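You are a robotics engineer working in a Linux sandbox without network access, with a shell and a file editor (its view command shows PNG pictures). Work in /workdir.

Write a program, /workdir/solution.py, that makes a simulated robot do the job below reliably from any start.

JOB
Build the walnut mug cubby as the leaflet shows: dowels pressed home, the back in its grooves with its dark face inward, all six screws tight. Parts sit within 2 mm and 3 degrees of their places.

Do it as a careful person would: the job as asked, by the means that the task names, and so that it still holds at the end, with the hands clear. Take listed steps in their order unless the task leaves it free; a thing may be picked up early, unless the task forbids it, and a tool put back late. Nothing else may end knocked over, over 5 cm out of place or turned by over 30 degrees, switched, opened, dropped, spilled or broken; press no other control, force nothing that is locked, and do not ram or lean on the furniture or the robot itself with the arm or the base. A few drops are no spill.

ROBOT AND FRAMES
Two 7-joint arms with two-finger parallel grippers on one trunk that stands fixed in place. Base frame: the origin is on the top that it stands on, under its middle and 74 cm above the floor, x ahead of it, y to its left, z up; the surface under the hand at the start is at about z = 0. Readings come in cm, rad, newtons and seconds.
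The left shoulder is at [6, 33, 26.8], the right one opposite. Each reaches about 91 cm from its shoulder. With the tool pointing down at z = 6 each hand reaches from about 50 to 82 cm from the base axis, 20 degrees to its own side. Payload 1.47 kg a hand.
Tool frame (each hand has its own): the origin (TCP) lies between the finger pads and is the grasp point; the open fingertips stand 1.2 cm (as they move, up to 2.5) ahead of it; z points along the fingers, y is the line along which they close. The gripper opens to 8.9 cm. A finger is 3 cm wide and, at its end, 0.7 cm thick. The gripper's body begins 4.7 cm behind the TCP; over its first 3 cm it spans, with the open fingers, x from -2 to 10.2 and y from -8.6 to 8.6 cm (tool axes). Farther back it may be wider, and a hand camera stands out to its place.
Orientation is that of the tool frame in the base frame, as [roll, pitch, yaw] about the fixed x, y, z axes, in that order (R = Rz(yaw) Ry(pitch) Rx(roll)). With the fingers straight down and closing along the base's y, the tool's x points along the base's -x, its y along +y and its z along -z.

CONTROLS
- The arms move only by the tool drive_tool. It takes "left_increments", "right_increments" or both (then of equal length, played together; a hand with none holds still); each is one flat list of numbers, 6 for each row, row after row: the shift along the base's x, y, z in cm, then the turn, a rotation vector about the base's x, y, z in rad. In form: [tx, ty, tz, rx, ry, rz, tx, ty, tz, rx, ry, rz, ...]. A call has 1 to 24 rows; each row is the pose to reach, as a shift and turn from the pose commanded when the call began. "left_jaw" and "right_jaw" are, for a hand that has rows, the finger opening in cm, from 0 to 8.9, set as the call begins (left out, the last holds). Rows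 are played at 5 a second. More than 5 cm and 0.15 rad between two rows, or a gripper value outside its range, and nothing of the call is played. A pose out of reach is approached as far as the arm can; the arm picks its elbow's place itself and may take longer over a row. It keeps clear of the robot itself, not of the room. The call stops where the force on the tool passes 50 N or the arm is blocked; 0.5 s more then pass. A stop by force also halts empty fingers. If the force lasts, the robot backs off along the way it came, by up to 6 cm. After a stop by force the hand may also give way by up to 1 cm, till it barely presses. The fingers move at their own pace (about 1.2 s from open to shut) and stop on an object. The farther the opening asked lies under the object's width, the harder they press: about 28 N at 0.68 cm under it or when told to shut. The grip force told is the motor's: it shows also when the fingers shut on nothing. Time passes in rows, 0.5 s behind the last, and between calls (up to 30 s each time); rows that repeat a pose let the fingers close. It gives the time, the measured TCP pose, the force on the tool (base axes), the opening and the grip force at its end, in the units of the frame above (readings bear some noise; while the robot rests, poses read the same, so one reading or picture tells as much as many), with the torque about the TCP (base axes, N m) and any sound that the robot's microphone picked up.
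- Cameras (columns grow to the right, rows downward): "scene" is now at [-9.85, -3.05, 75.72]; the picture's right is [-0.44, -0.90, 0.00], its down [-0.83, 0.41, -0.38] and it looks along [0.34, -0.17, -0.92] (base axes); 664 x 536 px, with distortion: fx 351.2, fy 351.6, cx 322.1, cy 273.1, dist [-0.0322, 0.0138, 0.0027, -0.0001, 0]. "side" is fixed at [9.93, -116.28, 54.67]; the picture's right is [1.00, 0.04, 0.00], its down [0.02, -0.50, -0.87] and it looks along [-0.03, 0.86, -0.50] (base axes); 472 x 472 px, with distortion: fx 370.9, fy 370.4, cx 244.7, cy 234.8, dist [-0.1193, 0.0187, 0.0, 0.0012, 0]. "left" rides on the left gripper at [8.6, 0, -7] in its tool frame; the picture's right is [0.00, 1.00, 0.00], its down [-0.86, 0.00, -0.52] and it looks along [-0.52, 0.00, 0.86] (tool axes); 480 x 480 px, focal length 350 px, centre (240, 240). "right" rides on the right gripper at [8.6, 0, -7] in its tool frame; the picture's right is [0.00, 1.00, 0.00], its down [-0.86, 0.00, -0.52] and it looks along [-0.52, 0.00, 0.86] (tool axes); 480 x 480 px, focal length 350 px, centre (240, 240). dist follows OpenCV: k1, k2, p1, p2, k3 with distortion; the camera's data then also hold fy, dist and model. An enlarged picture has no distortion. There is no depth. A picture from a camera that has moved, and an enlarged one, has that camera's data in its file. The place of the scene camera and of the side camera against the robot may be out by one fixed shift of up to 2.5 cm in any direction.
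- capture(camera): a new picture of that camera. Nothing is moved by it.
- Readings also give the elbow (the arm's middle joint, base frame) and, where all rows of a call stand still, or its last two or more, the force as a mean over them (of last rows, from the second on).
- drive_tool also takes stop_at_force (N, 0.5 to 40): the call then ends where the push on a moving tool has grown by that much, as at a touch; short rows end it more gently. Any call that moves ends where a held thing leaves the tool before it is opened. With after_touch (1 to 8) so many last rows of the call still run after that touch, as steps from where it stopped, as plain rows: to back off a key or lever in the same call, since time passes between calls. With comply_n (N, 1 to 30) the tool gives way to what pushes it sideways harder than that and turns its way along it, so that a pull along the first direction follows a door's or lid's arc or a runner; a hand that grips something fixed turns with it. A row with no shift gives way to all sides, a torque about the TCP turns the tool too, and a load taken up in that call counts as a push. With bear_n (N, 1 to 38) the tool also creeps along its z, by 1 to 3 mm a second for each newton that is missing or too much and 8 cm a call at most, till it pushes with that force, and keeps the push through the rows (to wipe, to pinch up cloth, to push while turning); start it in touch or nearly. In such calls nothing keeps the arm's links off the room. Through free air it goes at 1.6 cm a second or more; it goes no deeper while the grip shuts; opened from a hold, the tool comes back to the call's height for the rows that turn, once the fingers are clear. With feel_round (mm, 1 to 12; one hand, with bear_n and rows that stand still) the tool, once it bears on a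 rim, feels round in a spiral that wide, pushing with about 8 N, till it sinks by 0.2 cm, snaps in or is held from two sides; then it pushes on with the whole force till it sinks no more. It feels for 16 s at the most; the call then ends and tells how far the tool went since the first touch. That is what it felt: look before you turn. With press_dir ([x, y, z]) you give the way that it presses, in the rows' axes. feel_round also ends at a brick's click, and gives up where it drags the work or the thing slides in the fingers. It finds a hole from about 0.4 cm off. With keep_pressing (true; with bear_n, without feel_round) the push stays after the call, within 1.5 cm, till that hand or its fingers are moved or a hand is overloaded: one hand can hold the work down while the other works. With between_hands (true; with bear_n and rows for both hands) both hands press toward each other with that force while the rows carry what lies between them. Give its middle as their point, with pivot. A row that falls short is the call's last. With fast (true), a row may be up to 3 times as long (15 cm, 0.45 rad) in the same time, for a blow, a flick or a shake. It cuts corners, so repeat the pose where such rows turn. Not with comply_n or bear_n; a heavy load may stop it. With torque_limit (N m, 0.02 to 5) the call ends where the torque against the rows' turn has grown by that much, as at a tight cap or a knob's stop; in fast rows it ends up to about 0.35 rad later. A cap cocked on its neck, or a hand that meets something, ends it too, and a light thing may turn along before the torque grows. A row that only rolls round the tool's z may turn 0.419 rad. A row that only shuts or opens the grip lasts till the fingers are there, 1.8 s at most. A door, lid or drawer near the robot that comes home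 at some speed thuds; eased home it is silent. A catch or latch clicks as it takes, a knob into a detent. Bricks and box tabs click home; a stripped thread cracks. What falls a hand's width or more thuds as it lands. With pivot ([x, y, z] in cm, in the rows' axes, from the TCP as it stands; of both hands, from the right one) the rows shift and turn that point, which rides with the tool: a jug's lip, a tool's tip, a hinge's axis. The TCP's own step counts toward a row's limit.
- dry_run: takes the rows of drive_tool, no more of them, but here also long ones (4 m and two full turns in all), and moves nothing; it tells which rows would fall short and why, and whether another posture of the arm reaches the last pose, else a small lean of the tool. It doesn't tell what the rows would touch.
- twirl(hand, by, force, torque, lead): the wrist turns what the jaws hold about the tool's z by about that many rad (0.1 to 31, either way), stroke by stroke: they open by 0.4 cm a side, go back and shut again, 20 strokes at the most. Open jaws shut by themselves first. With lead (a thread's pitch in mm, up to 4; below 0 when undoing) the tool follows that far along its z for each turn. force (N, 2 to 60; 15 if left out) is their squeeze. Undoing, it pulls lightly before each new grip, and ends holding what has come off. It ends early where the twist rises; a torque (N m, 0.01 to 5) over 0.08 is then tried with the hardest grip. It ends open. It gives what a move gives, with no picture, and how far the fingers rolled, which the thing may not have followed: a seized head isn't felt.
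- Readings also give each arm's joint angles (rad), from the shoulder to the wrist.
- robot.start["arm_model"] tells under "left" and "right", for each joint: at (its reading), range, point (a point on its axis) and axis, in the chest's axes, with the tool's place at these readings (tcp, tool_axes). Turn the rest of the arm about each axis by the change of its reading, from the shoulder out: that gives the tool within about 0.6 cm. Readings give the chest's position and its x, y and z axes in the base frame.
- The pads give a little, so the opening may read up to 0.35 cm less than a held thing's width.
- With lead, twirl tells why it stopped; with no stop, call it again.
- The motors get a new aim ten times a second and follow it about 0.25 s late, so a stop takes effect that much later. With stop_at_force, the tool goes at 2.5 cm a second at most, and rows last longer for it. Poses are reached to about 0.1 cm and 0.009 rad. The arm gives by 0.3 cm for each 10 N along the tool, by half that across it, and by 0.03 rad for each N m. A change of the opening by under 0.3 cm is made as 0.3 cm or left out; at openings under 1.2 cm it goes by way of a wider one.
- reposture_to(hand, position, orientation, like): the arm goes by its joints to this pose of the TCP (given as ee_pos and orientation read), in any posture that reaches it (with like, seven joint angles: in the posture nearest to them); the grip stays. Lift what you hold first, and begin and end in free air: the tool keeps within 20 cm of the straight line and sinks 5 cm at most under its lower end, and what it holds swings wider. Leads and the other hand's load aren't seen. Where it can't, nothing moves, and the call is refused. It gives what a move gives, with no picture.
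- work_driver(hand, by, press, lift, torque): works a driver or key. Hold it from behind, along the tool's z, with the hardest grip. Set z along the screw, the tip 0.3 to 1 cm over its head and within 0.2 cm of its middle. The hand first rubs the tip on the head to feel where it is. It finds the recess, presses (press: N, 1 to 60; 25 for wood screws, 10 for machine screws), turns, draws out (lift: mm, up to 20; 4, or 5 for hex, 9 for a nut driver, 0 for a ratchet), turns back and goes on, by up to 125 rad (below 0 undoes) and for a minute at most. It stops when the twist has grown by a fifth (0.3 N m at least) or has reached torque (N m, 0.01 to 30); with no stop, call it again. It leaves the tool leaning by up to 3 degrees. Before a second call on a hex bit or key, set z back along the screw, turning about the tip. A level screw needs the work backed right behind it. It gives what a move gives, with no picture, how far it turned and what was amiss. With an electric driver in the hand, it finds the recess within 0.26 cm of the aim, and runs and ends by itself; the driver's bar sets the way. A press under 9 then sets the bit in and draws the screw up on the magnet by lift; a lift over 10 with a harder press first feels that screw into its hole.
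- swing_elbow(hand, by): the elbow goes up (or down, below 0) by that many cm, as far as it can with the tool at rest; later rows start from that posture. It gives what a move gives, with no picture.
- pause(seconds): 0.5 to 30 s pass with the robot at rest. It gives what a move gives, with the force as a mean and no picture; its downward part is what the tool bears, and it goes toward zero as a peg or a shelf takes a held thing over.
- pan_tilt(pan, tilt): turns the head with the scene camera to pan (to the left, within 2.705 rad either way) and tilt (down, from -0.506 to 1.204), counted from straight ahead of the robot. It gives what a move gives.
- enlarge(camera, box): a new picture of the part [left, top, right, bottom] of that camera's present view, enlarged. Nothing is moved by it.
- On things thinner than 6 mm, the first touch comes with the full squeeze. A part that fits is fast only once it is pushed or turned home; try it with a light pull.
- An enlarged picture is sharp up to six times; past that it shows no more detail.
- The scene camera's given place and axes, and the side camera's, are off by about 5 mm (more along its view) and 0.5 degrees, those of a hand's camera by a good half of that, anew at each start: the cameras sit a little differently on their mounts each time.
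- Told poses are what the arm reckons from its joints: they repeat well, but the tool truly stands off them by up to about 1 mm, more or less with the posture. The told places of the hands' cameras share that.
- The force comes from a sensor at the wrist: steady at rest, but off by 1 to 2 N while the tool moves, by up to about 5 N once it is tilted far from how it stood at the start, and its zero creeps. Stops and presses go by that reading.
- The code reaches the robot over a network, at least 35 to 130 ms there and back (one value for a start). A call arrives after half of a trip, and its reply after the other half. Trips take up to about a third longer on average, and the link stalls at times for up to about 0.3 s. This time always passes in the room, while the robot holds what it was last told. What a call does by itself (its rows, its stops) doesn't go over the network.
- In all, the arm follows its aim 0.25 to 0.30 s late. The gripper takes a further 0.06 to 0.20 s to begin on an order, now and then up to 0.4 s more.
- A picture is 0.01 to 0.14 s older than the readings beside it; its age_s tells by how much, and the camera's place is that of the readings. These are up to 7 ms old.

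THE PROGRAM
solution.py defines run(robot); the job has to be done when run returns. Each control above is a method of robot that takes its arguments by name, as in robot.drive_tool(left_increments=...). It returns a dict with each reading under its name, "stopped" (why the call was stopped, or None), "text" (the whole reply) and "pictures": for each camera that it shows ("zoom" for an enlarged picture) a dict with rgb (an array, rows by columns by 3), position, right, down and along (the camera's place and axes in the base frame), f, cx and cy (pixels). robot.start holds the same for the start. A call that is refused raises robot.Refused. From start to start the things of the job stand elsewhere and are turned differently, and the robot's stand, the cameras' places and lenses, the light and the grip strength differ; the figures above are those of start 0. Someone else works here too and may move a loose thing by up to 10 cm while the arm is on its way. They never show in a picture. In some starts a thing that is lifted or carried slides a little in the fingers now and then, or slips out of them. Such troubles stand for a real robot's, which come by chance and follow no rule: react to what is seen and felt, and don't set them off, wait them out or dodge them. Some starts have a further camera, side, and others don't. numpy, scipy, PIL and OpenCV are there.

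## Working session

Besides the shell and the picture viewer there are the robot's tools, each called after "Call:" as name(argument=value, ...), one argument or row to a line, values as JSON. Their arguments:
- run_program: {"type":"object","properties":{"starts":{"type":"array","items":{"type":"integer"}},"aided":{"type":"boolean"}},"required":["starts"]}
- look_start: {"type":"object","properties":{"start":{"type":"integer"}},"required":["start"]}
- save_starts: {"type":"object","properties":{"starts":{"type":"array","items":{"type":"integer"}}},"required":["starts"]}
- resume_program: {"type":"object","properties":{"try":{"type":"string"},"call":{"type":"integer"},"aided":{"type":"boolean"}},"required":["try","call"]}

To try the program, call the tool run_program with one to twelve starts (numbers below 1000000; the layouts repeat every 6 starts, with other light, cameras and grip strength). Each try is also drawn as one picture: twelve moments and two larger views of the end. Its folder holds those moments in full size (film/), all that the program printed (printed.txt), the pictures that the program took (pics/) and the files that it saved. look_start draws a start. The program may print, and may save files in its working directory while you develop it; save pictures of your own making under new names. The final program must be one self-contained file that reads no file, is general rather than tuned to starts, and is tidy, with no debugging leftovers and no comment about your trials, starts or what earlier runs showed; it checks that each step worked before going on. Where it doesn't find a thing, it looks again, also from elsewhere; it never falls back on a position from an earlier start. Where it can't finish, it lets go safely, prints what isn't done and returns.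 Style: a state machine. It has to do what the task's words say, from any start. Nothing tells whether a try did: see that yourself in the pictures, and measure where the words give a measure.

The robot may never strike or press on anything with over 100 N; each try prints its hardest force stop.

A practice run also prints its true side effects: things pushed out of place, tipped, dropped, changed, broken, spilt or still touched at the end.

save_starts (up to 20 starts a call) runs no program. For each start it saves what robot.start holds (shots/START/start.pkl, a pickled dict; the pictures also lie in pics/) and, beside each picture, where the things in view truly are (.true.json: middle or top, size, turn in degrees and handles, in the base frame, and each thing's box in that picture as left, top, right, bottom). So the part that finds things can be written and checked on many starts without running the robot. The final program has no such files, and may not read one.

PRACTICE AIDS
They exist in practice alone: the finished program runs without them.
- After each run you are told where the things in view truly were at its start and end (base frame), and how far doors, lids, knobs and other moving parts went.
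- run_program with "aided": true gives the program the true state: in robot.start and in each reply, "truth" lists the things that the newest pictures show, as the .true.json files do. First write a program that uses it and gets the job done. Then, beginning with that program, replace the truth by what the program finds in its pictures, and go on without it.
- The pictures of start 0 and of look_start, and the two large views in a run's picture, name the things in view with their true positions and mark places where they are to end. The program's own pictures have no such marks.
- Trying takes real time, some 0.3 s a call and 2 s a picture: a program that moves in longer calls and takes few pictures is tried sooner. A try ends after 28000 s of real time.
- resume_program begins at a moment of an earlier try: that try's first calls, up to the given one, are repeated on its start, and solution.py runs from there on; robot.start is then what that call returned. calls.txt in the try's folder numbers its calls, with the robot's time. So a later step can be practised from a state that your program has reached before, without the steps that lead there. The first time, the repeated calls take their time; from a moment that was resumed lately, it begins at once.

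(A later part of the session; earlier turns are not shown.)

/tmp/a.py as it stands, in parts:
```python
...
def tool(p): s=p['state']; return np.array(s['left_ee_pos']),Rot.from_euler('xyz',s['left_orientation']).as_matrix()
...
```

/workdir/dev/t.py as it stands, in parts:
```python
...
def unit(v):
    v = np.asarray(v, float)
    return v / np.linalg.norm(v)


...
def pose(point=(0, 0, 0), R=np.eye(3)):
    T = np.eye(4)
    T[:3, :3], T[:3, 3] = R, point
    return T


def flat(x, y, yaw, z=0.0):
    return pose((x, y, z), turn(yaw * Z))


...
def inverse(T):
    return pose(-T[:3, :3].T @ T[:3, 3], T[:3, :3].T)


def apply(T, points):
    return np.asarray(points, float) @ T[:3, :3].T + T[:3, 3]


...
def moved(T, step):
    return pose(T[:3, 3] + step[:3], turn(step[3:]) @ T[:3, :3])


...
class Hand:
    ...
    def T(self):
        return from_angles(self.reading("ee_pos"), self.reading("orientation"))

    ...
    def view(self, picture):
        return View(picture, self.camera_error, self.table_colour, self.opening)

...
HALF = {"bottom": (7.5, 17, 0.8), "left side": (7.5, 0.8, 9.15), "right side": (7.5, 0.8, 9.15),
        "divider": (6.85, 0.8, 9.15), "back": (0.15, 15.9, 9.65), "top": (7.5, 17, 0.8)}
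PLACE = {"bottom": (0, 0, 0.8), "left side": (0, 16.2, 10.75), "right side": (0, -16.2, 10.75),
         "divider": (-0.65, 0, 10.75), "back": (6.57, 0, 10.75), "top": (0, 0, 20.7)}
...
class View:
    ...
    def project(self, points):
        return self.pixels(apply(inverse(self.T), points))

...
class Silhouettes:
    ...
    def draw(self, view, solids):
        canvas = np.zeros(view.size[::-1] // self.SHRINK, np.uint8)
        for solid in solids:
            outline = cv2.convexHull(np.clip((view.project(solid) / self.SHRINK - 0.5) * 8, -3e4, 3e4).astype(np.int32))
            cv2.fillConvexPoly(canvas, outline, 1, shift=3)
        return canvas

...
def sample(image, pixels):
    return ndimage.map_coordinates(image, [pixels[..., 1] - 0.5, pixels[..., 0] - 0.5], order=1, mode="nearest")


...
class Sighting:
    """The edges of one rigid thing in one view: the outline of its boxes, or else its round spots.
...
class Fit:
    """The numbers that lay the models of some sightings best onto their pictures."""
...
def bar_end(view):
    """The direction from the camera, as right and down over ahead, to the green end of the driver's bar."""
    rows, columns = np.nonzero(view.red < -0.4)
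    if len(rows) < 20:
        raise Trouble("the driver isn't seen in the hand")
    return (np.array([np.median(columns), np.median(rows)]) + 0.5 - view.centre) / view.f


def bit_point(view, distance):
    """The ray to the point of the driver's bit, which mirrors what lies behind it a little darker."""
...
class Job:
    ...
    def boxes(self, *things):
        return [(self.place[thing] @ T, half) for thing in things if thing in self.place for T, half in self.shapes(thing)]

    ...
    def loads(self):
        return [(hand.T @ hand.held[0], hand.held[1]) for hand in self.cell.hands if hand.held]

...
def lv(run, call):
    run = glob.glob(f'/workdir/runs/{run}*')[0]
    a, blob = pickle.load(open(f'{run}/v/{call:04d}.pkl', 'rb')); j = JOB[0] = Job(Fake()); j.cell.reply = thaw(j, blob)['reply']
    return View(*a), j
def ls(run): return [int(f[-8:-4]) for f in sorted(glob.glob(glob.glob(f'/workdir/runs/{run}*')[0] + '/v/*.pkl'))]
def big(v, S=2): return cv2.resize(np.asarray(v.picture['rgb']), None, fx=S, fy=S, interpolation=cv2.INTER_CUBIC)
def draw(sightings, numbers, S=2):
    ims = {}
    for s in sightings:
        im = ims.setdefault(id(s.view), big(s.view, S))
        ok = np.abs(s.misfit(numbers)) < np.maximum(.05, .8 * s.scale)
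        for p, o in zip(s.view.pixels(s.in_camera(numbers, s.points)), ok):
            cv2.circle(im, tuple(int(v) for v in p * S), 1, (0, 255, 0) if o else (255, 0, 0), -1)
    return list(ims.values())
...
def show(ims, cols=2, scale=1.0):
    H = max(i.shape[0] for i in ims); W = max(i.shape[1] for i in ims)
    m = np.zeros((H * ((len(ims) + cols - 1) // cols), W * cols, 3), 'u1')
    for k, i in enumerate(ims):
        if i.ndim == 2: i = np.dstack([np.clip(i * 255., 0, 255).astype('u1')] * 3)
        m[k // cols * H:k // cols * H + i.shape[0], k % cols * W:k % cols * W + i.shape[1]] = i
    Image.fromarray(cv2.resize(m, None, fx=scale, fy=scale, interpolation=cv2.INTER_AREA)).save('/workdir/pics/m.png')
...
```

```bash
cd /workdir/dev; cat off.py; cat t.sh last.sh lastv.py
```

```text
import glob, sys
class Fake:
    class Refused(Exception): pass
    def __init__(s, n=1): s.start = pickle.load(open(f'/workdir/shots/{n}/start.pkl', 'rb'))
def log(*a): print(' '.join(fmt(v) for v in a))
def lv(run, call):
    run = glob.glob(f'/workdir/runs/{run}*')[0]
    a, blob = pickle.load(open(f'{run}/v/{call:04d}.pkl', 'rb')); j = JOB[0] = Job(Fake()); j.cell.reply = thaw(j, blob)['reply']
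    return View(*a), j
def ls(run): return [int(f[-8:-4]) for f in sorted(glob.glob(glob.glob(f'/workdir/runs/{run}*')[0] + '/v/*.pkl'))]
def big(v, S=2): return cv2.resize(np.asarray(v.picture['rgb']), None, fx=S, fy=S, interpolation=cv2.INTER_CUBIC)
def draw(sightings, numbers, S=2):
    ims = {}
    for s in sightings:
        im = ims.setdefault(id(s.view), big(s.view, S))
        ok = np.abs(s.misfit(numbers)) < np.maximum(.05, .8 * s.scale)
        for p, o in zip(s.view.pixels(s.in_camera(numbers, s.points)), ok):
            cv2.circle(im, tuple(int(v) for v in p * S), 1, (0, 255, 0) if o else (255, 0, 0), -1)
    return list(ims.values())
def wire(im, v, boxes, S=2, col=(0, 255, 255)):
    for T, half in boxes:
        P = v.project(corners(T, half)) * S
        for i in range(8):
            for b in (1, 2, 4):
                if not i & b: cv2.line(im, tuple(int(x * 8 - 4) for x in P[i]), tuple(int(x * 8 - 4) for x in P[i | b]), col, 1, cv2.LINE_AA, 3)
    return im
def show(ims, cols=2, scale=1.0):
    H = max(i.shape[0] for i in ims); W = max(i.shape[1] for i in ims)
    m = np.zeros((H * ((len(ims) + cols - 1) // cols), W * cols, 3), 'u1')
    for k, i in enumerate(ims):
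        if i.ndim == 2: i = np.dstack([np.clip(i * 255., 0, 255).astype('u1')] * 3)
        m[k // cols * H:k // cols * H + i.shape[0], k % cols * W:k % cols * W + i.shape[1]] = i
    Image.fromarray(cv2.resize(m, None, fx=scale, fy=scale, interpolation=cv2.INTER_AREA)).save('/workdir/pics/m.png')
LAY = {0: dict(rack=(27,12.8,8.4), block=(31,-70,0), stand=(5.8,-69,-29), leaflet=(50.6,-36.3,7)),
 1: dict(rack=(27.3,68.3,5), block=(31,-10,0), stand=(10,-8,10), leaflet=(58.1,22.5,-9)),
 2: dict(rack=(20,67,10), block=(31,-15,0), stand=(12,-15,0), leaflet=(51.7,23.5,9)),
 3: dict(rack=(28.4,66.5,9), block=(31,-10,0), stand=(12.1,.2,23), leaflet=(48.5,24.2,9)),
 4: dict(rack=(22.5,65.6,8), block=(31,-10,0), stand=(11.2,-6,-14), leaflet=(55,23,0)),
 5: dict(rack=(25.6,68.7,17), block=(31,-10,0), stand=(14.2,-10.1,8), leaflet=(54.7,22.4,-16))}
def put(h, T=None, q=None):
    if q is None: q = h.rate([T])[0]
    T = h.arm.forward(q); r = h.cell.reply; n = h.name
    r[n + '_ee_pos'] = list(T[:3, 3]); r[n + '_orientation'] = to_angles(T); r[n + '_joint angles'] = list(q); h.aim = T
def layout(k, built=('bottom', 'left side', 'right side', 'divider', 'back')):
    j = JOB[0] = Job(Fake(k)); j.cell.reply = dict(j.cell.reply); L = LAY[k]
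    j.main, j.far = j.cell.hands[::-1] if k == 0 else j.cell.hands
    j.built = list(built); j.racked = [p for p in SLOT if p not in built]
    for t, (x, y, a) in L.items(): j.note(t, flat(x, y, rad(a)))
    j.note('driver', j.place['block'] @ pose((0, -4.2, 0)))
    j.note('cubby', j.building_site())
    for h in j.cell.hands:
        j.cell.reply[h.name + '_opening'] = 3.0
        q = h.arm.postures(aimed(h.base + (24, 8 * h.side, 48), -Z, X)); put(h, q=q[np.argmin(np.abs(q[:, 2]) + .1 * np.abs(q[:, 6]))])
    return j
#!/bin/bash
cd /workdir/dev; cat a_core.py kit.py b_vision.py c_job.py model.py xp.py off.py "${1:-t2.py}" > t.py; shift; python3 t.py "$@"
#!/bin/bash
cd /workdir/runs; d=$(ls -d [0-9]*|tail -1); echo $d; grep -v '^\[[0-9 ]*\]    press' $d/log.txt | cut -c1-${2:-220} | tail -${1:-40}; tail -5 $d/printed.txt | cut -c1-300
R=sorted(glob.glob('/workdir/runs/[0-9]*'))[-1].split('/')[-1][:3]
n=int(sys.argv[1]) if len(sys.argv)>1 else 6
cols=int(sys.argv[2]) if len(sys.argv)>2 else 3
print(R, ls(R)); show([big(lv(R,c)[0],1) for c in ls(R)[-n:]],cols,min(1,3/cols))
```

```bash
cd /workdir/dev
ls ../runs/026_start5/v | tr '\n' ' '; echo; ls ../runs/052_start5/v | tr '\n' ' '; echo; grep -v '   press' ../runs/026_start5/log.txt | cut -c1-200 | head -40; grep -n 'open' ../runs/03[5-9]*/log.txt ../runs/040*/log.txt | cut -c1-200 | head -12
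```

```text
0309.pkl 0318.pkl 0337.pkl 0346.pkl 0364.pkl 0369.pkl 0371.pkl 0386.pkl 0399.pkl 0411.pkl 0413.pkl 0415.pkl 0440.pkl 0445.pkl 0455.pkl 0476.pkl 0485.pkl 0505.pkl 0509.pkl 0511.pkl 0526.pkl 0540.pkl 0551.pkl 0553.pkl 0555.pkl 0581.pkl 
0787.pkl 0790.pkl 0793.pkl 0796.pkl 0799.pkl 0805.pkl 0814.pkl 0818.pkl 0823.pkl 0830.pkl 0834.pkl 0836.pkl 0840.pkl 0843.pkl 0850.pkl 0853.pkl 0857.pkl 0863.pkl 0865.pkl 0869.pkl 0874.pkl 0881.pkl 0884.pkl 0888.pkl 
[309 504] track stand [-0.007  0.016  0.168] share 0.987 [0.975] doubt [0.01  0.05  0.002]
[311 506] at dowel p [15.42 -8.47  6.16] F [0.  0.4 0. ] M [-0.05  0.    0.  ] open 2.01 0 {}
[313 509] lifted p [15.48 -8.45 11.17] F [-0.2  0.1  0. ] M [ 0.   -0.04 -0.02] open 0.76 27.5 {}
[318 516] track cubby [ 0.029 -0.044 -0.087] share 0.992 [0.967 1.   ] doubt [0.02  0.013 0.001]
[320 519] touch p [23.8   7.28  5.83] F [-0.4 -0.4 -3.1] M [-0.07 -0.06 -0.01] open 0.76 27.6 {'stopped': 'stopped in row 9 (left hand): the force on the tool changed by as much'}
[320 519] sunk [ 0.081 -0.029  0.43 ]
[321 522] pushed p [23.85  7.26  5.63] F [-0.6  0.7 -1.3] M [-0.07 -0.04  0.  ] open 0.76 27.6 {'stopped': 'stopped in row 8 (left hand): the force on the tool changed by as much'}
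[321 522] sunk [ 0.031 -0.009  0.63 ]
[337 542] track stand [-0.02  -0.042  0.028] share 0.976 [0.976] doubt [0.008 0.061 0.002]
[339 545] at dowel p [ 15.89 -11.5    6.11] F [-0.1  0.2 -0.1] M [-0.02 -0.02  0.  ] open 2.01 0.1 {}
[341 548] lifted p [ 15.9  -11.51  11.16] F [-0.2  0.1 -0.6] M [ 0.02 -0.02 -0.01] open 0.76 27 {}
[346 554] track cubby [ 0.009  0.108 -0.111] share 0.989 [0.931 0.917] doubt [0.013 0.012 0.001]
[348 558] touch p [32.16  7.32  5.74] F [-0.1 -0.9 -2.8] M [-0.1  -0.04 -0.01] open 0.76 27.8 {'stopped': 'stopped in row 9 (left hand): the force on the tool changed by as much'}
[348 558] sunk [0.044 0.059 0.47 ]
[349 560] pushed p [32.3   7.35  5.53] F [-0.3  0.  -0.7] M [-0.04  0.01  0.01] open 0.76 27.5 {'stopped': 'stopped in row 8 (left hand): the force on the tool changed by as much'}
[349 560] sunk [-0.096  0.029  0.68 ]
[359 572] KEEP dowels_r
[364 582] track rack [-0.05   0.073  0.009] share 0.836 [0.712] doubt [0.018 0.007 0.001]
[369 588] track rack [-0.     0.001  0.006] share 0.783 [0.575] doubt [0.011 0.009 0.001]
[371 589] in rack right side [ 0.114 -0.075  0.007  0.001  0.    -0.001] 0.941 0.971 [0.021 0.028 0.048 0.002 0.002 0.002]
[373 594] at board p [28.94 63.59 16.58] F [-0.3  0.2 -0.3] M [-0.03 -0.04  0.  ] open 3.2 0.2 {'stopped': 'stopped in row 10 (left hand): the force on the tool changed by as muc'}
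[376 597] lifted p [28.93 63.66 21.51] F [-0.6  0.4 -3.4] M [-0.03 -0.13 -0.01] open 1.58 28.1 {}
[386 621] held left [ 0.403 -0.104  0.017  0.008 -0.     0.004] share 0.994 0.989 doubt [0.053 0.023 0.028 0.001 0.003 0.001]
[389 626] took p [41.97 -7.2  41.99] F [1.7 3.1 0.1] M [ 0.02 -0.09  0.16] open 1.58 28.3 {}
[389 626] giver p [35.56  3.56 42.11] F [-0.5  0.2 -4.1] M [ 0.21  0.18 -0.05] open 1.58 28.2 {}
[399 649] held right [ 0.264  0.076 -0.258 -0.012  0.     0.002] share 0.994 0.994 doubt [0.028 0.021 0.044 0.001 0.002 0.002]
[402 654] took p [42.91  7.38 41.8 ] F [-1.4  1.2 -0.7] M [-0.06 -0.02  0.1 ] open 1.58 27.7 {}
[402 654] giver p [43.83 -7.62 42.04] F [ 2.9  3.8 -3.2] M [-0.26 -0.02  0.35] open 1.58 27.9 {}
[411 673] track cubby [-0.059  0.239  0.266] share 0.716 [0.667 0.   ] doubt [0.039 0.062 0.003]
[415 675] held left [ 0.024 -0.01   0.068 -0.009  0.002 -0.   ] share 0.995 0.995 doubt [0.023 0.028 0.119 0.001 0.002 0.005]
[418 680] first touch (0, 0) [ 0.003 -0.091  1.601]
[419 683] second touch [ 0.023 -0.081  1.411]
[440 729] track cubby [-0.067 -0.043 -0.066] share 0.813 [0.795 0.875] doubt [0.01  0.014 0.001]
[440 729] KEEP set_r
[445 737] track stand [ 0.005  0.023 -0.02 ] share 1 [0.99] doubt [0.009 0.016 0.002]
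[447 739] at dowel p [ 13.41 -14.79   6.12] F [ 0.   0.5 -0.7] M [-0.08  0.01  0.01] open 2.01 0.1 {}
[449 742] lifted p [ 13.4  -14.76  11.12] F [ 0.1  0.6 -1. ] M [-0.11  0.04  0.02] open 0.76 27.8 {}
[455 752] track cubby [ 0.054 -0.089 -0.439] share 1 [0.829 1.   ] doubt [0.017 0.03  0.001]
[457 755] touch p [23.78 23.65  5.8 ] F [-0.2 -0.2 -1.9] M [-0.04 -0.02  0.  ] open 0.76 27.8 {'stopped': 'stopped in row 8 (left hand): the force on the tool changed by as much'}
[457 755] sunk [-0.001  0.052  0.42 ]
../runs/035_start5/log.txt:4:[645 1031] at board p [28.7  58.28 18.99] F [ 0.5  0.4 -0.6] M [-0.07  0.07  0.  ] open 1.88 0.1 {}
../runs/035_start5/log.txt:6:[647 1034] lifted p [28.69 58.24 24.03] F [ 0.4  0.1 -2.7] M [-0.03  0.07  0.  ] open 0.26 25.5 {}
../runs/035_start5/log.txt:7:[653 1046] hover p [34.61 24.1  40.25] F [ 0.5  0.4 -2.1] M [-0.07  0.08  0.  ] open 0.26 25.4 {}
../runs/037_start5/log.txt:4:[645 1031] at board p [28.71 58.28 18.75] F [ 0.6  0.5 -0.4] M [-0.07  0.08 -0.01] open 1.88 0.1 {}
../runs/037_start5/log.txt:6:[647 1034] lifted p [28.64 58.23 23.74] F [ 0.6  0.4 -2.4] M [-0.08  0.1   0.  ] open 0.26 24.6 {}
../runs/040_start5/log.txt:6:[691 1121] lowering p [34.61 23.9  34.75] F [ 0.6  1.  -2.6] M [ 0.06  0.12 -0.01] open 0.26 25.6 {}
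../runs/040_start5/log.txt:7:[692 1124] lowering p [34.64 23.94 29.77] F [ 0.8  0.6 -2.1] M [-0.09  0.12  0.  ] open 0.26 24.6 {}
../runs/040_start5/log.txt:8:[693 1127] lowering p [34.66 23.94 22.66] F [ 0.1  0.7 -2.4] M [-0.09  0.07 -0.02] open 0.26 25.5 {}
../runs/040_start5/log.txt:9:[694 1128] let go p [34.66 23.93 22.62] F [ 0.5  0.6 -1.1] M [-0.11  0.09 -0.01] open 1.19 0.1 {}
../runs/040_start5/log.txt:10:[702 1143] height -0.17 p [34.53 16.12 22.78] F [1.1 0.4 0. ] M [-0.1   0.17  0.  ] open 0 21.8 {'stopped': 'stopped in row 12 (left hand): the force on the tool changed 
../runs/040_start5/log.txt:11:[709 1154] height -0.15 p [34.88 32.12 22.8 ] F [0.5 0.5 0.3] M [-0.15  0.08  0.  ] open 0 22.5 {'stopped': 'stopped in row 12 (left hand): the force on the tool changed 
../runs/040_start5/log.txt:12:[715 1162] height -0.11 p [27.72  8.06 22.34] F [0.5 1.  0. ] M [-0.1   0.11 -0.01] open 0 22.5 {'stopped': 'stopped in row 9 (left hand): the force on the tool changed b
```

```bash
cd /workdir/dev; sed -n '/at driver/,$p' ../runs/052_start5/log.txt | cut -c1-330
```

```text
[826 1331] at driver p [ 30.76 -14.3   19.29] F [ 0.9  0.  -0.8] M [0.   0.13 0.01] open 6.47 0 {}
[827 1333] shut p [ 30.76 -14.31  19.31] F [ 0.8  0.1 -0.6] M [-0.02  0.15 -0.01] open 4.19 27.9 {}
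[828 1336] lifted p [ 30.78 -14.25  30.78] F [ 0.9  0.2 -4.3] M [-0.05  0.13 -0.01] open 4.19 27.5 {}
[830 1337] bit 0.353 [ 0.005 -0.096]
[830 1337] tip [ 0.227  0.006 18.71 ] [-0.411 -3.413]
[830 1337] KEEP driver
[834 1342] track stand [-0.026 -0.006  0.039] share 1 [1.] doubt [0.039 0.027 0.006]
[836 1343] bar [ 0.002 -0.054]
[836 1343] head [ 16.721 -17.297   3.95 ] [0.077 0.072] 1 [0.021 0.021]
[837 1344] bit at [ 16.786 -17.237   4.53 ]
[838 1381] worked p [ 16.74 -17.33  24.42] F [ 0.9  0.1 -4.1] M [-0.03  0.16 -0.01] open 4.19 27.6 {}
[838 1381] 9] | stops so far: 1, the hardest at 52 N | turned: 0.0
[838 1381] bit at [ 16.801 -17.324   5.709]
[843 1385] bar [ 0.    -0.012]
[843 1385] KEEP screw
[850 1397] track cubby [ 0.221 -0.033 -0.08 ] share 0.809 [0.793 0.637] doubt [0.012 0.014 0.001]
[853 1400] bar [ 0.    -0.048] bit at [23.826 40.397 25.281]
[854 1429] worked p [23.54 40.4  40.08] F [ 1.8  0.1 -3.7] M [-0.01  0.16 -0.01] open 4.19 26.9 {'stopped': 'the driver has come to a stand: the screw is home, or wants a harder p'}
[854 1429] 9] | stops so far: 1, the hardest at 52 N | turned: 0.0 | stopped: the driver has come to a stand: the screw is home, or wants a harder push
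[854 1429] bit at [23.713 40.47  21.37 ]
[857 1432] bar [-0.031 -0.03 ]
[863 1443] track stand [0.086 0.068 0.184] share 0.986 [0.986] doubt [0.015 0.029 0.003]
[865 1444] bar [-0.02  -0.217]
[865 1444] head [14.554 -2.381  3.95 ] [-0.008  0.021] 1 [0.021 0.021]
[866 1445] bit at [14.559 -2.309  4.49 ]
[867 1474] worked p [14.59 -2.44 24.86] F [ 1.2  0.  -4.1] M [-0.01  0.2  -0.03] open 4.19 27.8 {}
[867 1474] 9] | stops so far: 1, the hardest at 52 N | turned: 0.0
[867 1474] bit at [14.56  -2.485  6.149]
[874 1480] bar [ 0.    -0.203]
[881 1491] track cubby [-0.092  0.029  0.343] share 0.816 [0.77  0.938] doubt [0.013 0.015 0.001]
[884 1493] bar [ 0.    -0.214] bit at [31.922 40.261 25.231]
[885 1527] worked p [31.83 40.23 40.7 ] F [ 1.3  0.4 -4. ] M [-0.08  0.2  -0.01] open 4.19 27.7 {'stopped': 'the bit climbs out: the screw is home, or wants a harder push'}
[885 1527] 9] | stops so far: 1, the hardest at 52 N | turned: 0.0 | stopped: the bit climbs out: the screw is home, or wants a harder push
[885 1527] bit at [32.226 40.236 21.993]
[888 1529] bar [ 0.012 -0.162]
[888 1529] KEEP a
```

```bash
cd /workdir/dev; cat > t2.py <<'E'
ims=[]
for c in (318,346,455):
    v,j=lv('026',c); im=big(v,2)
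    P=v.project(apply(v.tool@j.dowel_top,[(0,0,-3),(0,0,-1.5)]))*2
    for p in P: cv2.circle(im,tuple(int(x) for x in p),2,(255,0,0),-1)
    x,y=P[0].astype(int); ims.append(cv2.resize(im[y-120:y+120,x-120:x+120],None,fx=2,fy=2))
for c in (840,843,853,836,857,888):
    v,j=lv('052',c); ims.append(big(v,1))
show(ims,3,0.8)
E
./t.sh t2.py
```

```text
(no output)
```

View /workdir/pics/m.png

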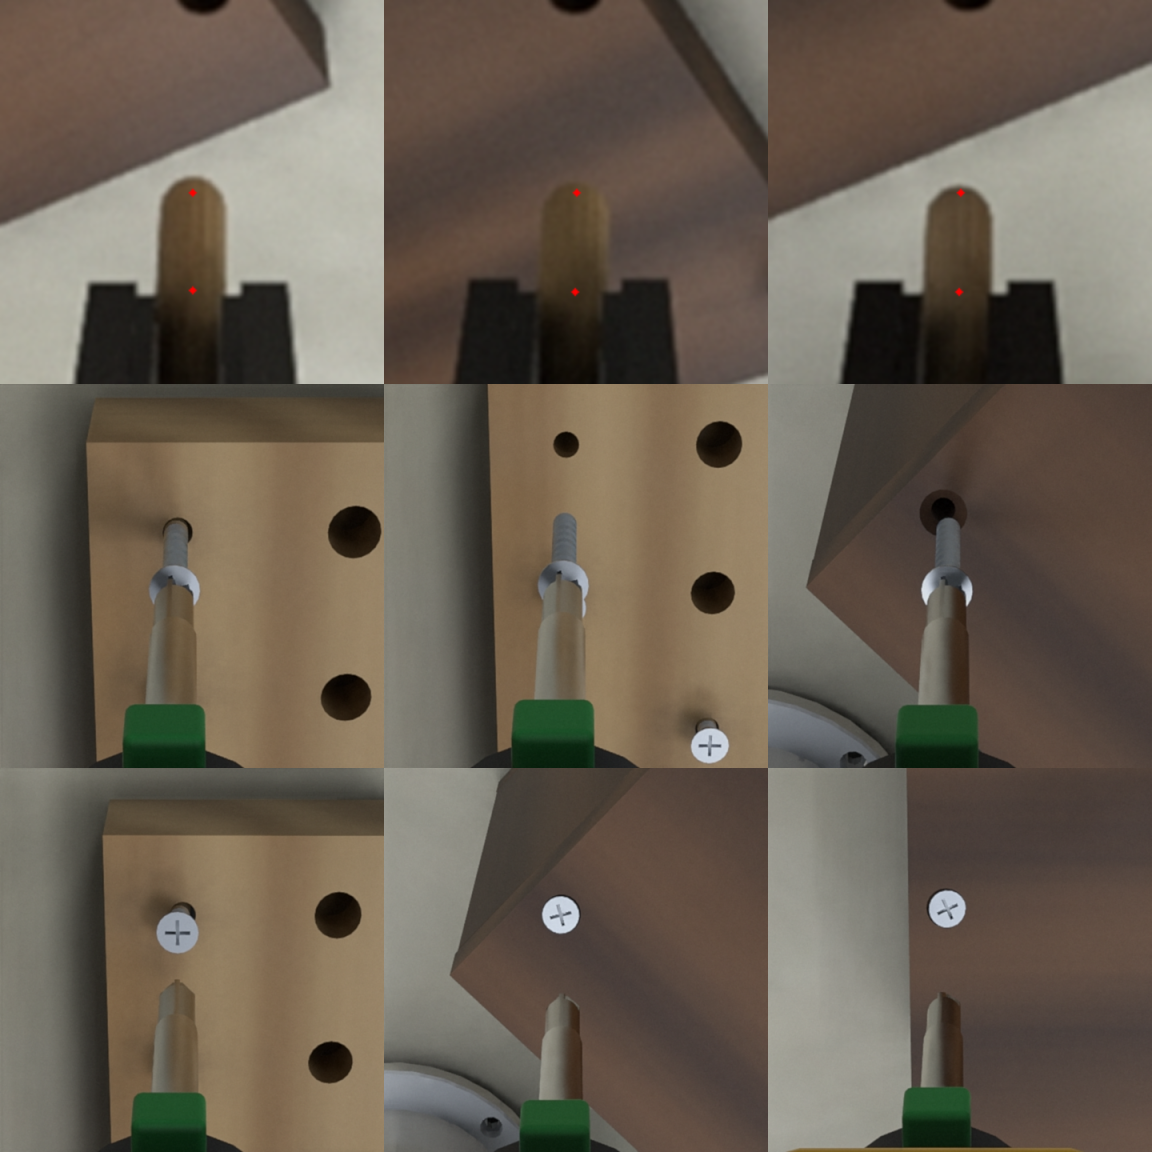

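```bash
cd /workdir/dev; cat > t2.py <<'E'
def dowel_end(view, T):
    depth = np.arange(2.2, 4.6, 0.02)
    yellow = np.mean([sample(view.yellow, view.project(apply(T, np.outer(-depth, Z) + y * Y))) for y in (-0.1, 0, 0.1)], 0)
    fall = -ndimage.gaussian_filter1d(yellow, 4, order=1, mode="nearest")
    return depth[np.argmax(fall)], fall.max() / 0.02
for r,cs in (('026',(318,346,455,485)),('018',ls('018'))):
  for c in cs:
    try: v,j=lv(r,c)
    except Exception as e: continue
    if hasattr(j,'dowel_top') and .5<j.main.opening<1: print(r,c,dowel_end(v,v.tool@j.dowel_top))
def shank(view, tip):
    line = tip + np.outer(np.linspace(1.2, 2.9, 12), Z)
    left, middle, right = (sample(view.yellow, view.project(apply(view.tool, line + y * Y))) for y in (-0.5, 0, 0.5))
    return np.median(np.minimum(left, right) - middle)
for c in ls('052')[9:]:
    v,j=lv('052',c); print(c, v.f, shank(v, getattr(j,'tip',np.array([.23,0,18.7]))))
ims=[]
for r,c in (('046',839),('046',844),('046',849),('046',854),('052',814),*[('050',k) for k in ls('050')[-5:]]):
    v,j=lv(r,c); T=j.place['cubby']
    others=j.boxes('rack','block','stand')
    rest=[(pose(PLACE[p]),HALF[p]) for p in j.built if p!='top']; top=[(pose(PLACE['top']),HALF['top'])]
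    a=Sighting(v,lambda n:T@flat(*n[:3]),rest,others+[(T@B,h) for B,h in top]+j.loads())
    b=Sighting(v,lambda n:T@flat(*n[:3])@flat(*n[3:6]),top,others+[(T@B,h) for B,h in rest]+j.loads())
    f=Fit([a,b],(.3,.3,.01,.3,.3,.01),1.0); print(r,c,apply(inverse(T),v.T[:3,3]).round(),f.numbers,f.supports,a.expected,b.expected,f.doubt)
    ims+=draw([a,b],f.solution,1)
show(ims,4,0.7)
E
./t.sh t2.py
```

```text
026 318 (np.float64(3.180000000000001), np.float32(1.1374335))
026 346 (np.float64(3.140000000000001), np.float32(0.83467674))
026 455 (np.float64(3.060000000000001), np.float32(0.81517524))
026 485 (np.float64(3.080000000000001), np.float32(0.7559782))
018 100 (np.float64(3.060000000000001), np.float32(1.0635916))
018 133 (np.float64(3.200000000000001), np.float32(0.9074674))
830 2098.7 -0.0018645376
834 349.8 0.20314962
836 1907.9 0.29395974
840 2098.7 0.23817979
843 2098.7 0.27154794
850 349.8 0.13602039
853 2098.7 0.091275394
857 1786.2 -0.025861729
863 349.8 0.16789001
865 1929.9 0.29570422
869 2098.7 0.20550206
874 2098.7 0.08382483
881 349.8 0.14564438
884 2098.7 0.14012723
888 1786.2 -0.0023108646
046 839 [20. -0. 50.] [ 0.031 -0.025 -0.004  0.053  0.113  0.008] [np.float64(0.8146067415730337), np.float64(0.8461538461538461)] 178 104 [0.03  0.042 0.002 0.057 0.055 0.003]
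046 844 [22. 10. 45.] [ 0.055  0.034 -0.003  0.048  0.069  0.005] [np.float64(0.8), np.float64(0.9652173913043478)] 165 115 [0.025 0.016 0.002 0.04  0.023 0.003]
046 849 [ 0. -0. 52.] [0.019 0.055 0.001 0.019 0.055 0.001] [np.float64(0.0), np.float64(0.9395604395604396)] 0 182 [0.212 0.212 0.007 0.212 0.212 0.007]
046 854 [ 0. 25. 48.] [ 0.145  0.034 -0.003 -0.036  0.067  0.001] [np.float64(1.0), np.float64(0.9209039548022598)] 143 177 [0.043 0.017 0.004 0.044 0.028 0.004]
052 814 [20. -0. 50.] [-0.044 -0.026  0.003  0.158  0.03  -0.001] [np.float64(0.7318435754189944), np.float64(0.8476190476190476)] 179 105 [0.03  0.041 0.002 0.057 0.055 0.003]
050 850 [ -9. -50.  37.] [0. 0. 0. 0. 0. 0.] [np.float64(0.0), np.float64(0.0)] 0 0 [0.3  0.3  0.01 0.3  0.3  0.01]
050 857 [ 1. 22. 54.] [ 0.108 -0.005  0.001 -0.47  -0.558  0.008] [np.float64(0.9300699300699301), np.float64(0.21621621621621623)] 143 111 [0.036 0.029 0.005 0.051 0.06  0.006]
050 864 [-0. -0. 52.] [ 0.052 -0.1    0.017  0.05  -0.101  0.017] [np.float64(0.0), np.float64(0.17721518987341772)] 0 158 [0.213 0.213 0.007 0.213 0.213 0.007]
050 871 [ 8.  8. 52.] [-0.026 -0.24   0.001  0.077 -0.174  0.004] [np.float64(0.6205128205128205), np.float64(0.32727272727272727)] 195 110 [0.034 0.206 0.001 0.03  0.207 0.002]
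050 878 [ 8. -8. 52.] [ 0.247 -0.159  0.026 -0.111 -0.073  0.016] [np.float64(0.44021739130434784), np.float64(0.24324324324324326)] 184 111 [0.036 0.197 0.001 0.047 0.198 0.004]
```

View /workdir/pics/m.png

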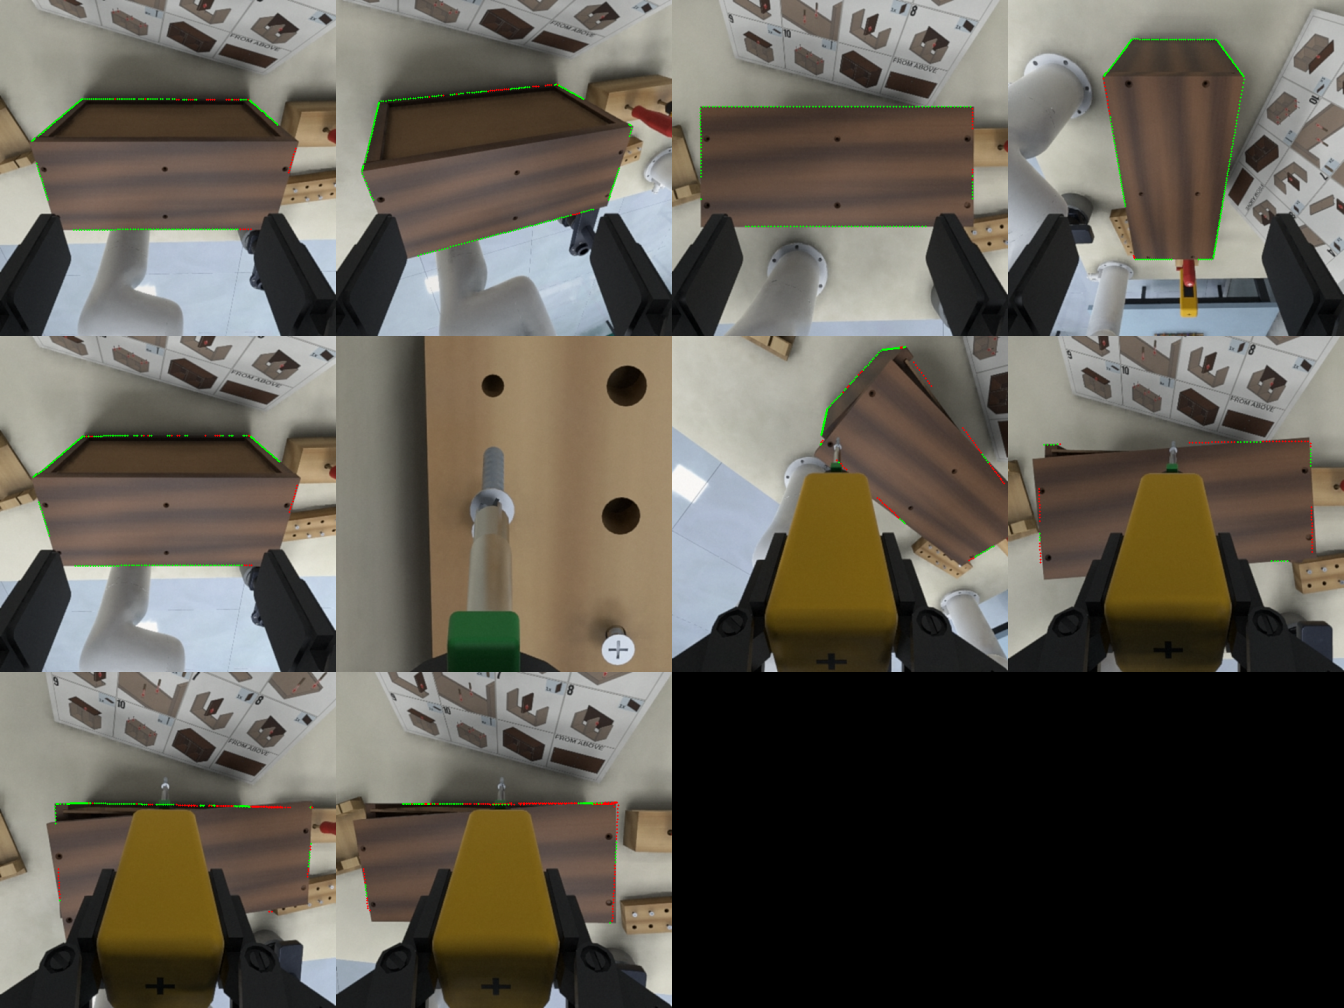

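```bash
cd /workdir/dev; cat > t2.py <<'E'
ims=[]
for r in ('049','050','051','052'):
  for c in ls(r):
    v,j=lv(r,c)
    if v.f>400 or not 4<j.main.opening<4.4: continue
    v.fingers=[]
    s=Sighting(v,lambda n:v.tool@moved(np.eye(4),n[:6])@pose((0,0,2.2)),[(np.eye(4),(2.1,2.1,5.5))],image=-100*v.yellow,rounding=0.6)
    f=Fit([s],(.4,.1,1,.01,.06,.01),1.5); B=moved(np.eye(4),f.numbers)
    print(r,c,f.numbers,round(f.support,2),apply(B,(0,0,18.7)),apply(B,(0,0,7.7)),bar_end(v)*25)
    if r=='052': ims+=draw([s],f.solution,1)
show(ims,4,0.7)
E
./t.sh t2.py
```

```text
050 841 [ 0.135 -0.035 -0.027  0.    -0.035 -0.   ] 0.93 [-0.518 -0.036 18.661] [-0.134 -0.035  7.668] [-0.465 -3.466]
050 857 [ 0.123 -0.04   0.598 -0.004 -0.039 -0.001] 0.86 [-0.606  0.037 19.284] [-0.177 -0.008  8.292] [-0.393 -3.752]
050 864 [ 0.141 -0.045  0.221  0.007 -0.022 -0.   ] 0.7 [-0.279 -0.17  18.915] [-0.032 -0.096  7.918] [-0.393 -3.681]
050 871 [ 0.128 -0.034  0.175  0.007 -0.018  0.001] 0.68 [-0.216 -0.163 18.871] [-0.014 -0.087  7.873] [-0.322 -3.681]
050 878 [-0.004 -0.036  0.965 -0.002 -0.053  0.   ] 0.97 [-1.002  0.004 19.638] [-0.415 -0.02   8.654] [-0.393 -3.609]
052 834 [ 0.147 -0.037 -0.006 -0.002 -0.038 -0.   ] 0.91 [-0.572  0.003 18.68 ] [-0.149 -0.021  7.688] [-0.393 -3.466]
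052 850 [ 0.13  -0.044 -0.001 -0.001 -0.039 -0.   ] 0.85 [-0.604 -0.017 18.685] [-0.172 -0.033  7.693] [-0.393 -3.466]
052 863 [ 0.117 -0.042  0.482 -0.    -0.043  0.002] 0.92 [-0.69  -0.042 19.164] [-0.216 -0.042  8.175] [-0.393 -3.609]
052 881 [ 0.127 -0.036  0.465 -0.003 -0.043 -0.   ] 0.9 [-0.683  0.016 19.147] [-0.207 -0.015  8.158] [-0.393 -3.681]
```

View /workdir/pics/m.png

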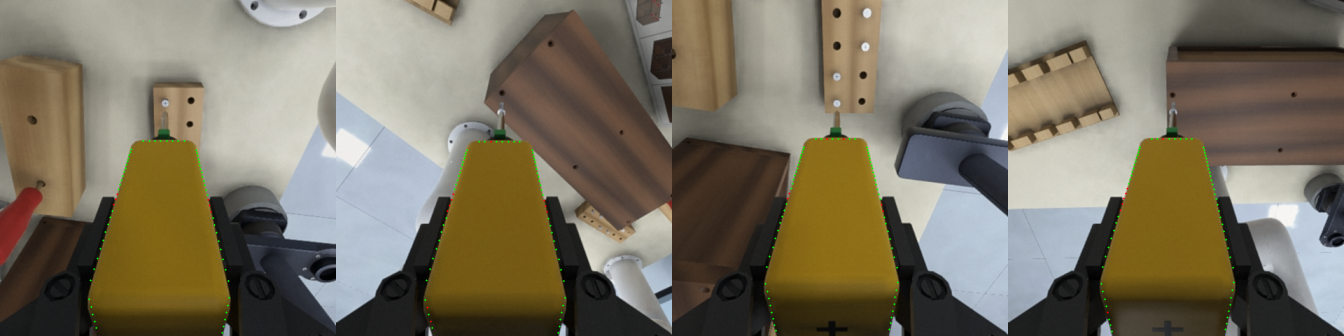

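```bash
cd /workdir/dev; cat > t2.py <<'E'
def bar_edge(view):
    green = ndimage.binary_opening(view.red < -0.3, iterations=2)
    rows, columns = np.nonzero(green)
    middle = np.median(columns)
    near = np.abs(columns - middle) < 0.008 * view.f
    top = rows[near].min()
    return (np.array([middle + 0.5, top]) - view.centre) / view.f
for r in ('049','050','051','052'):
  for c in ls(r):
    v,j=lv(r,c)
    if v.f<400 or not 4<j.main.opening<4.4: continue
    try: b=apply(inverse(v.tool),v.T[:3,3]+27*unit(bit_point(v,27)))
    except Trouble: b=None
    e=bar_edge(v)
    print(r,c,int(v.f),e*25,bar_end(v)*25,b, np.percentile(v.red,0.5))
E
./t.sh t2.py | grep -v '^bit'
```

```text
049 837 2098 [-0.447 -3.967] [-0.447 -3.401] [ 0.241 -0.031 18.628] -0.7127955
050 843 1907 [-0.459 -3.985] [-0.459 -3.48 ] [ 0.285 -0.016 18.643] -0.81050545
050 847 2098 [-0.411 -3.967] [-0.411 -3.472] [ 0.357  0.007 18.666] -0.81063986
050 850 2098 [-0.411 -3.955] [-0.411 -3.437] [ 0.369 -0.005 18.67 ] -0.82272273
052 830 2098 [-0.411 -3.967] [-0.411 -3.413] [ 0.253  0.007 18.632] -0.70725936
052 836 1907 [-0.409 -3.972] [-0.409 -3.467] [ 0.234  0.037 18.626] -0.8001146
052 840 2098 [-0.411 -3.943] [-0.411 -3.46 ] [ 0.299  0.044 18.648] -0.8063805
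052 843 2098 [-0.411 -3.943] [-0.411 -3.425] [ 0.322  0.032 18.655] -0.80993384
052 853 2098 [-0.411 -3.931] [-0.411 -3.46 ] [ 0.345  0.032 18.662] -0.70003283
052 857 1786 [-0.442 -3.912] [-0.442 -3.443] [ 0.092  0.057 18.58 ] -0.68172634
052 865 1929 [-0.431 -4.167] [-0.431 -3.63 ] [ 0.29  -0.003 18.644] -0.79942983
052 869 2098 [-0.411 -4.145] [-0.411 -3.615] [ 0.345  0.007 18.662] -0.7923976
052 874 2098 [-0.411 -4.157] [-0.411 -3.615] [ 0.357 -0.005 18.666] -0.80531573
052 884 2098 [-0.411 -4.157] [-0.411 -3.627] [ 0.369 -0.005 18.67 ] -0.7095391
052 888 1786 [-0.399 -4.099] [-0.399 -3.575] [ 0.111  0.073 18.586] -0.7017854
```

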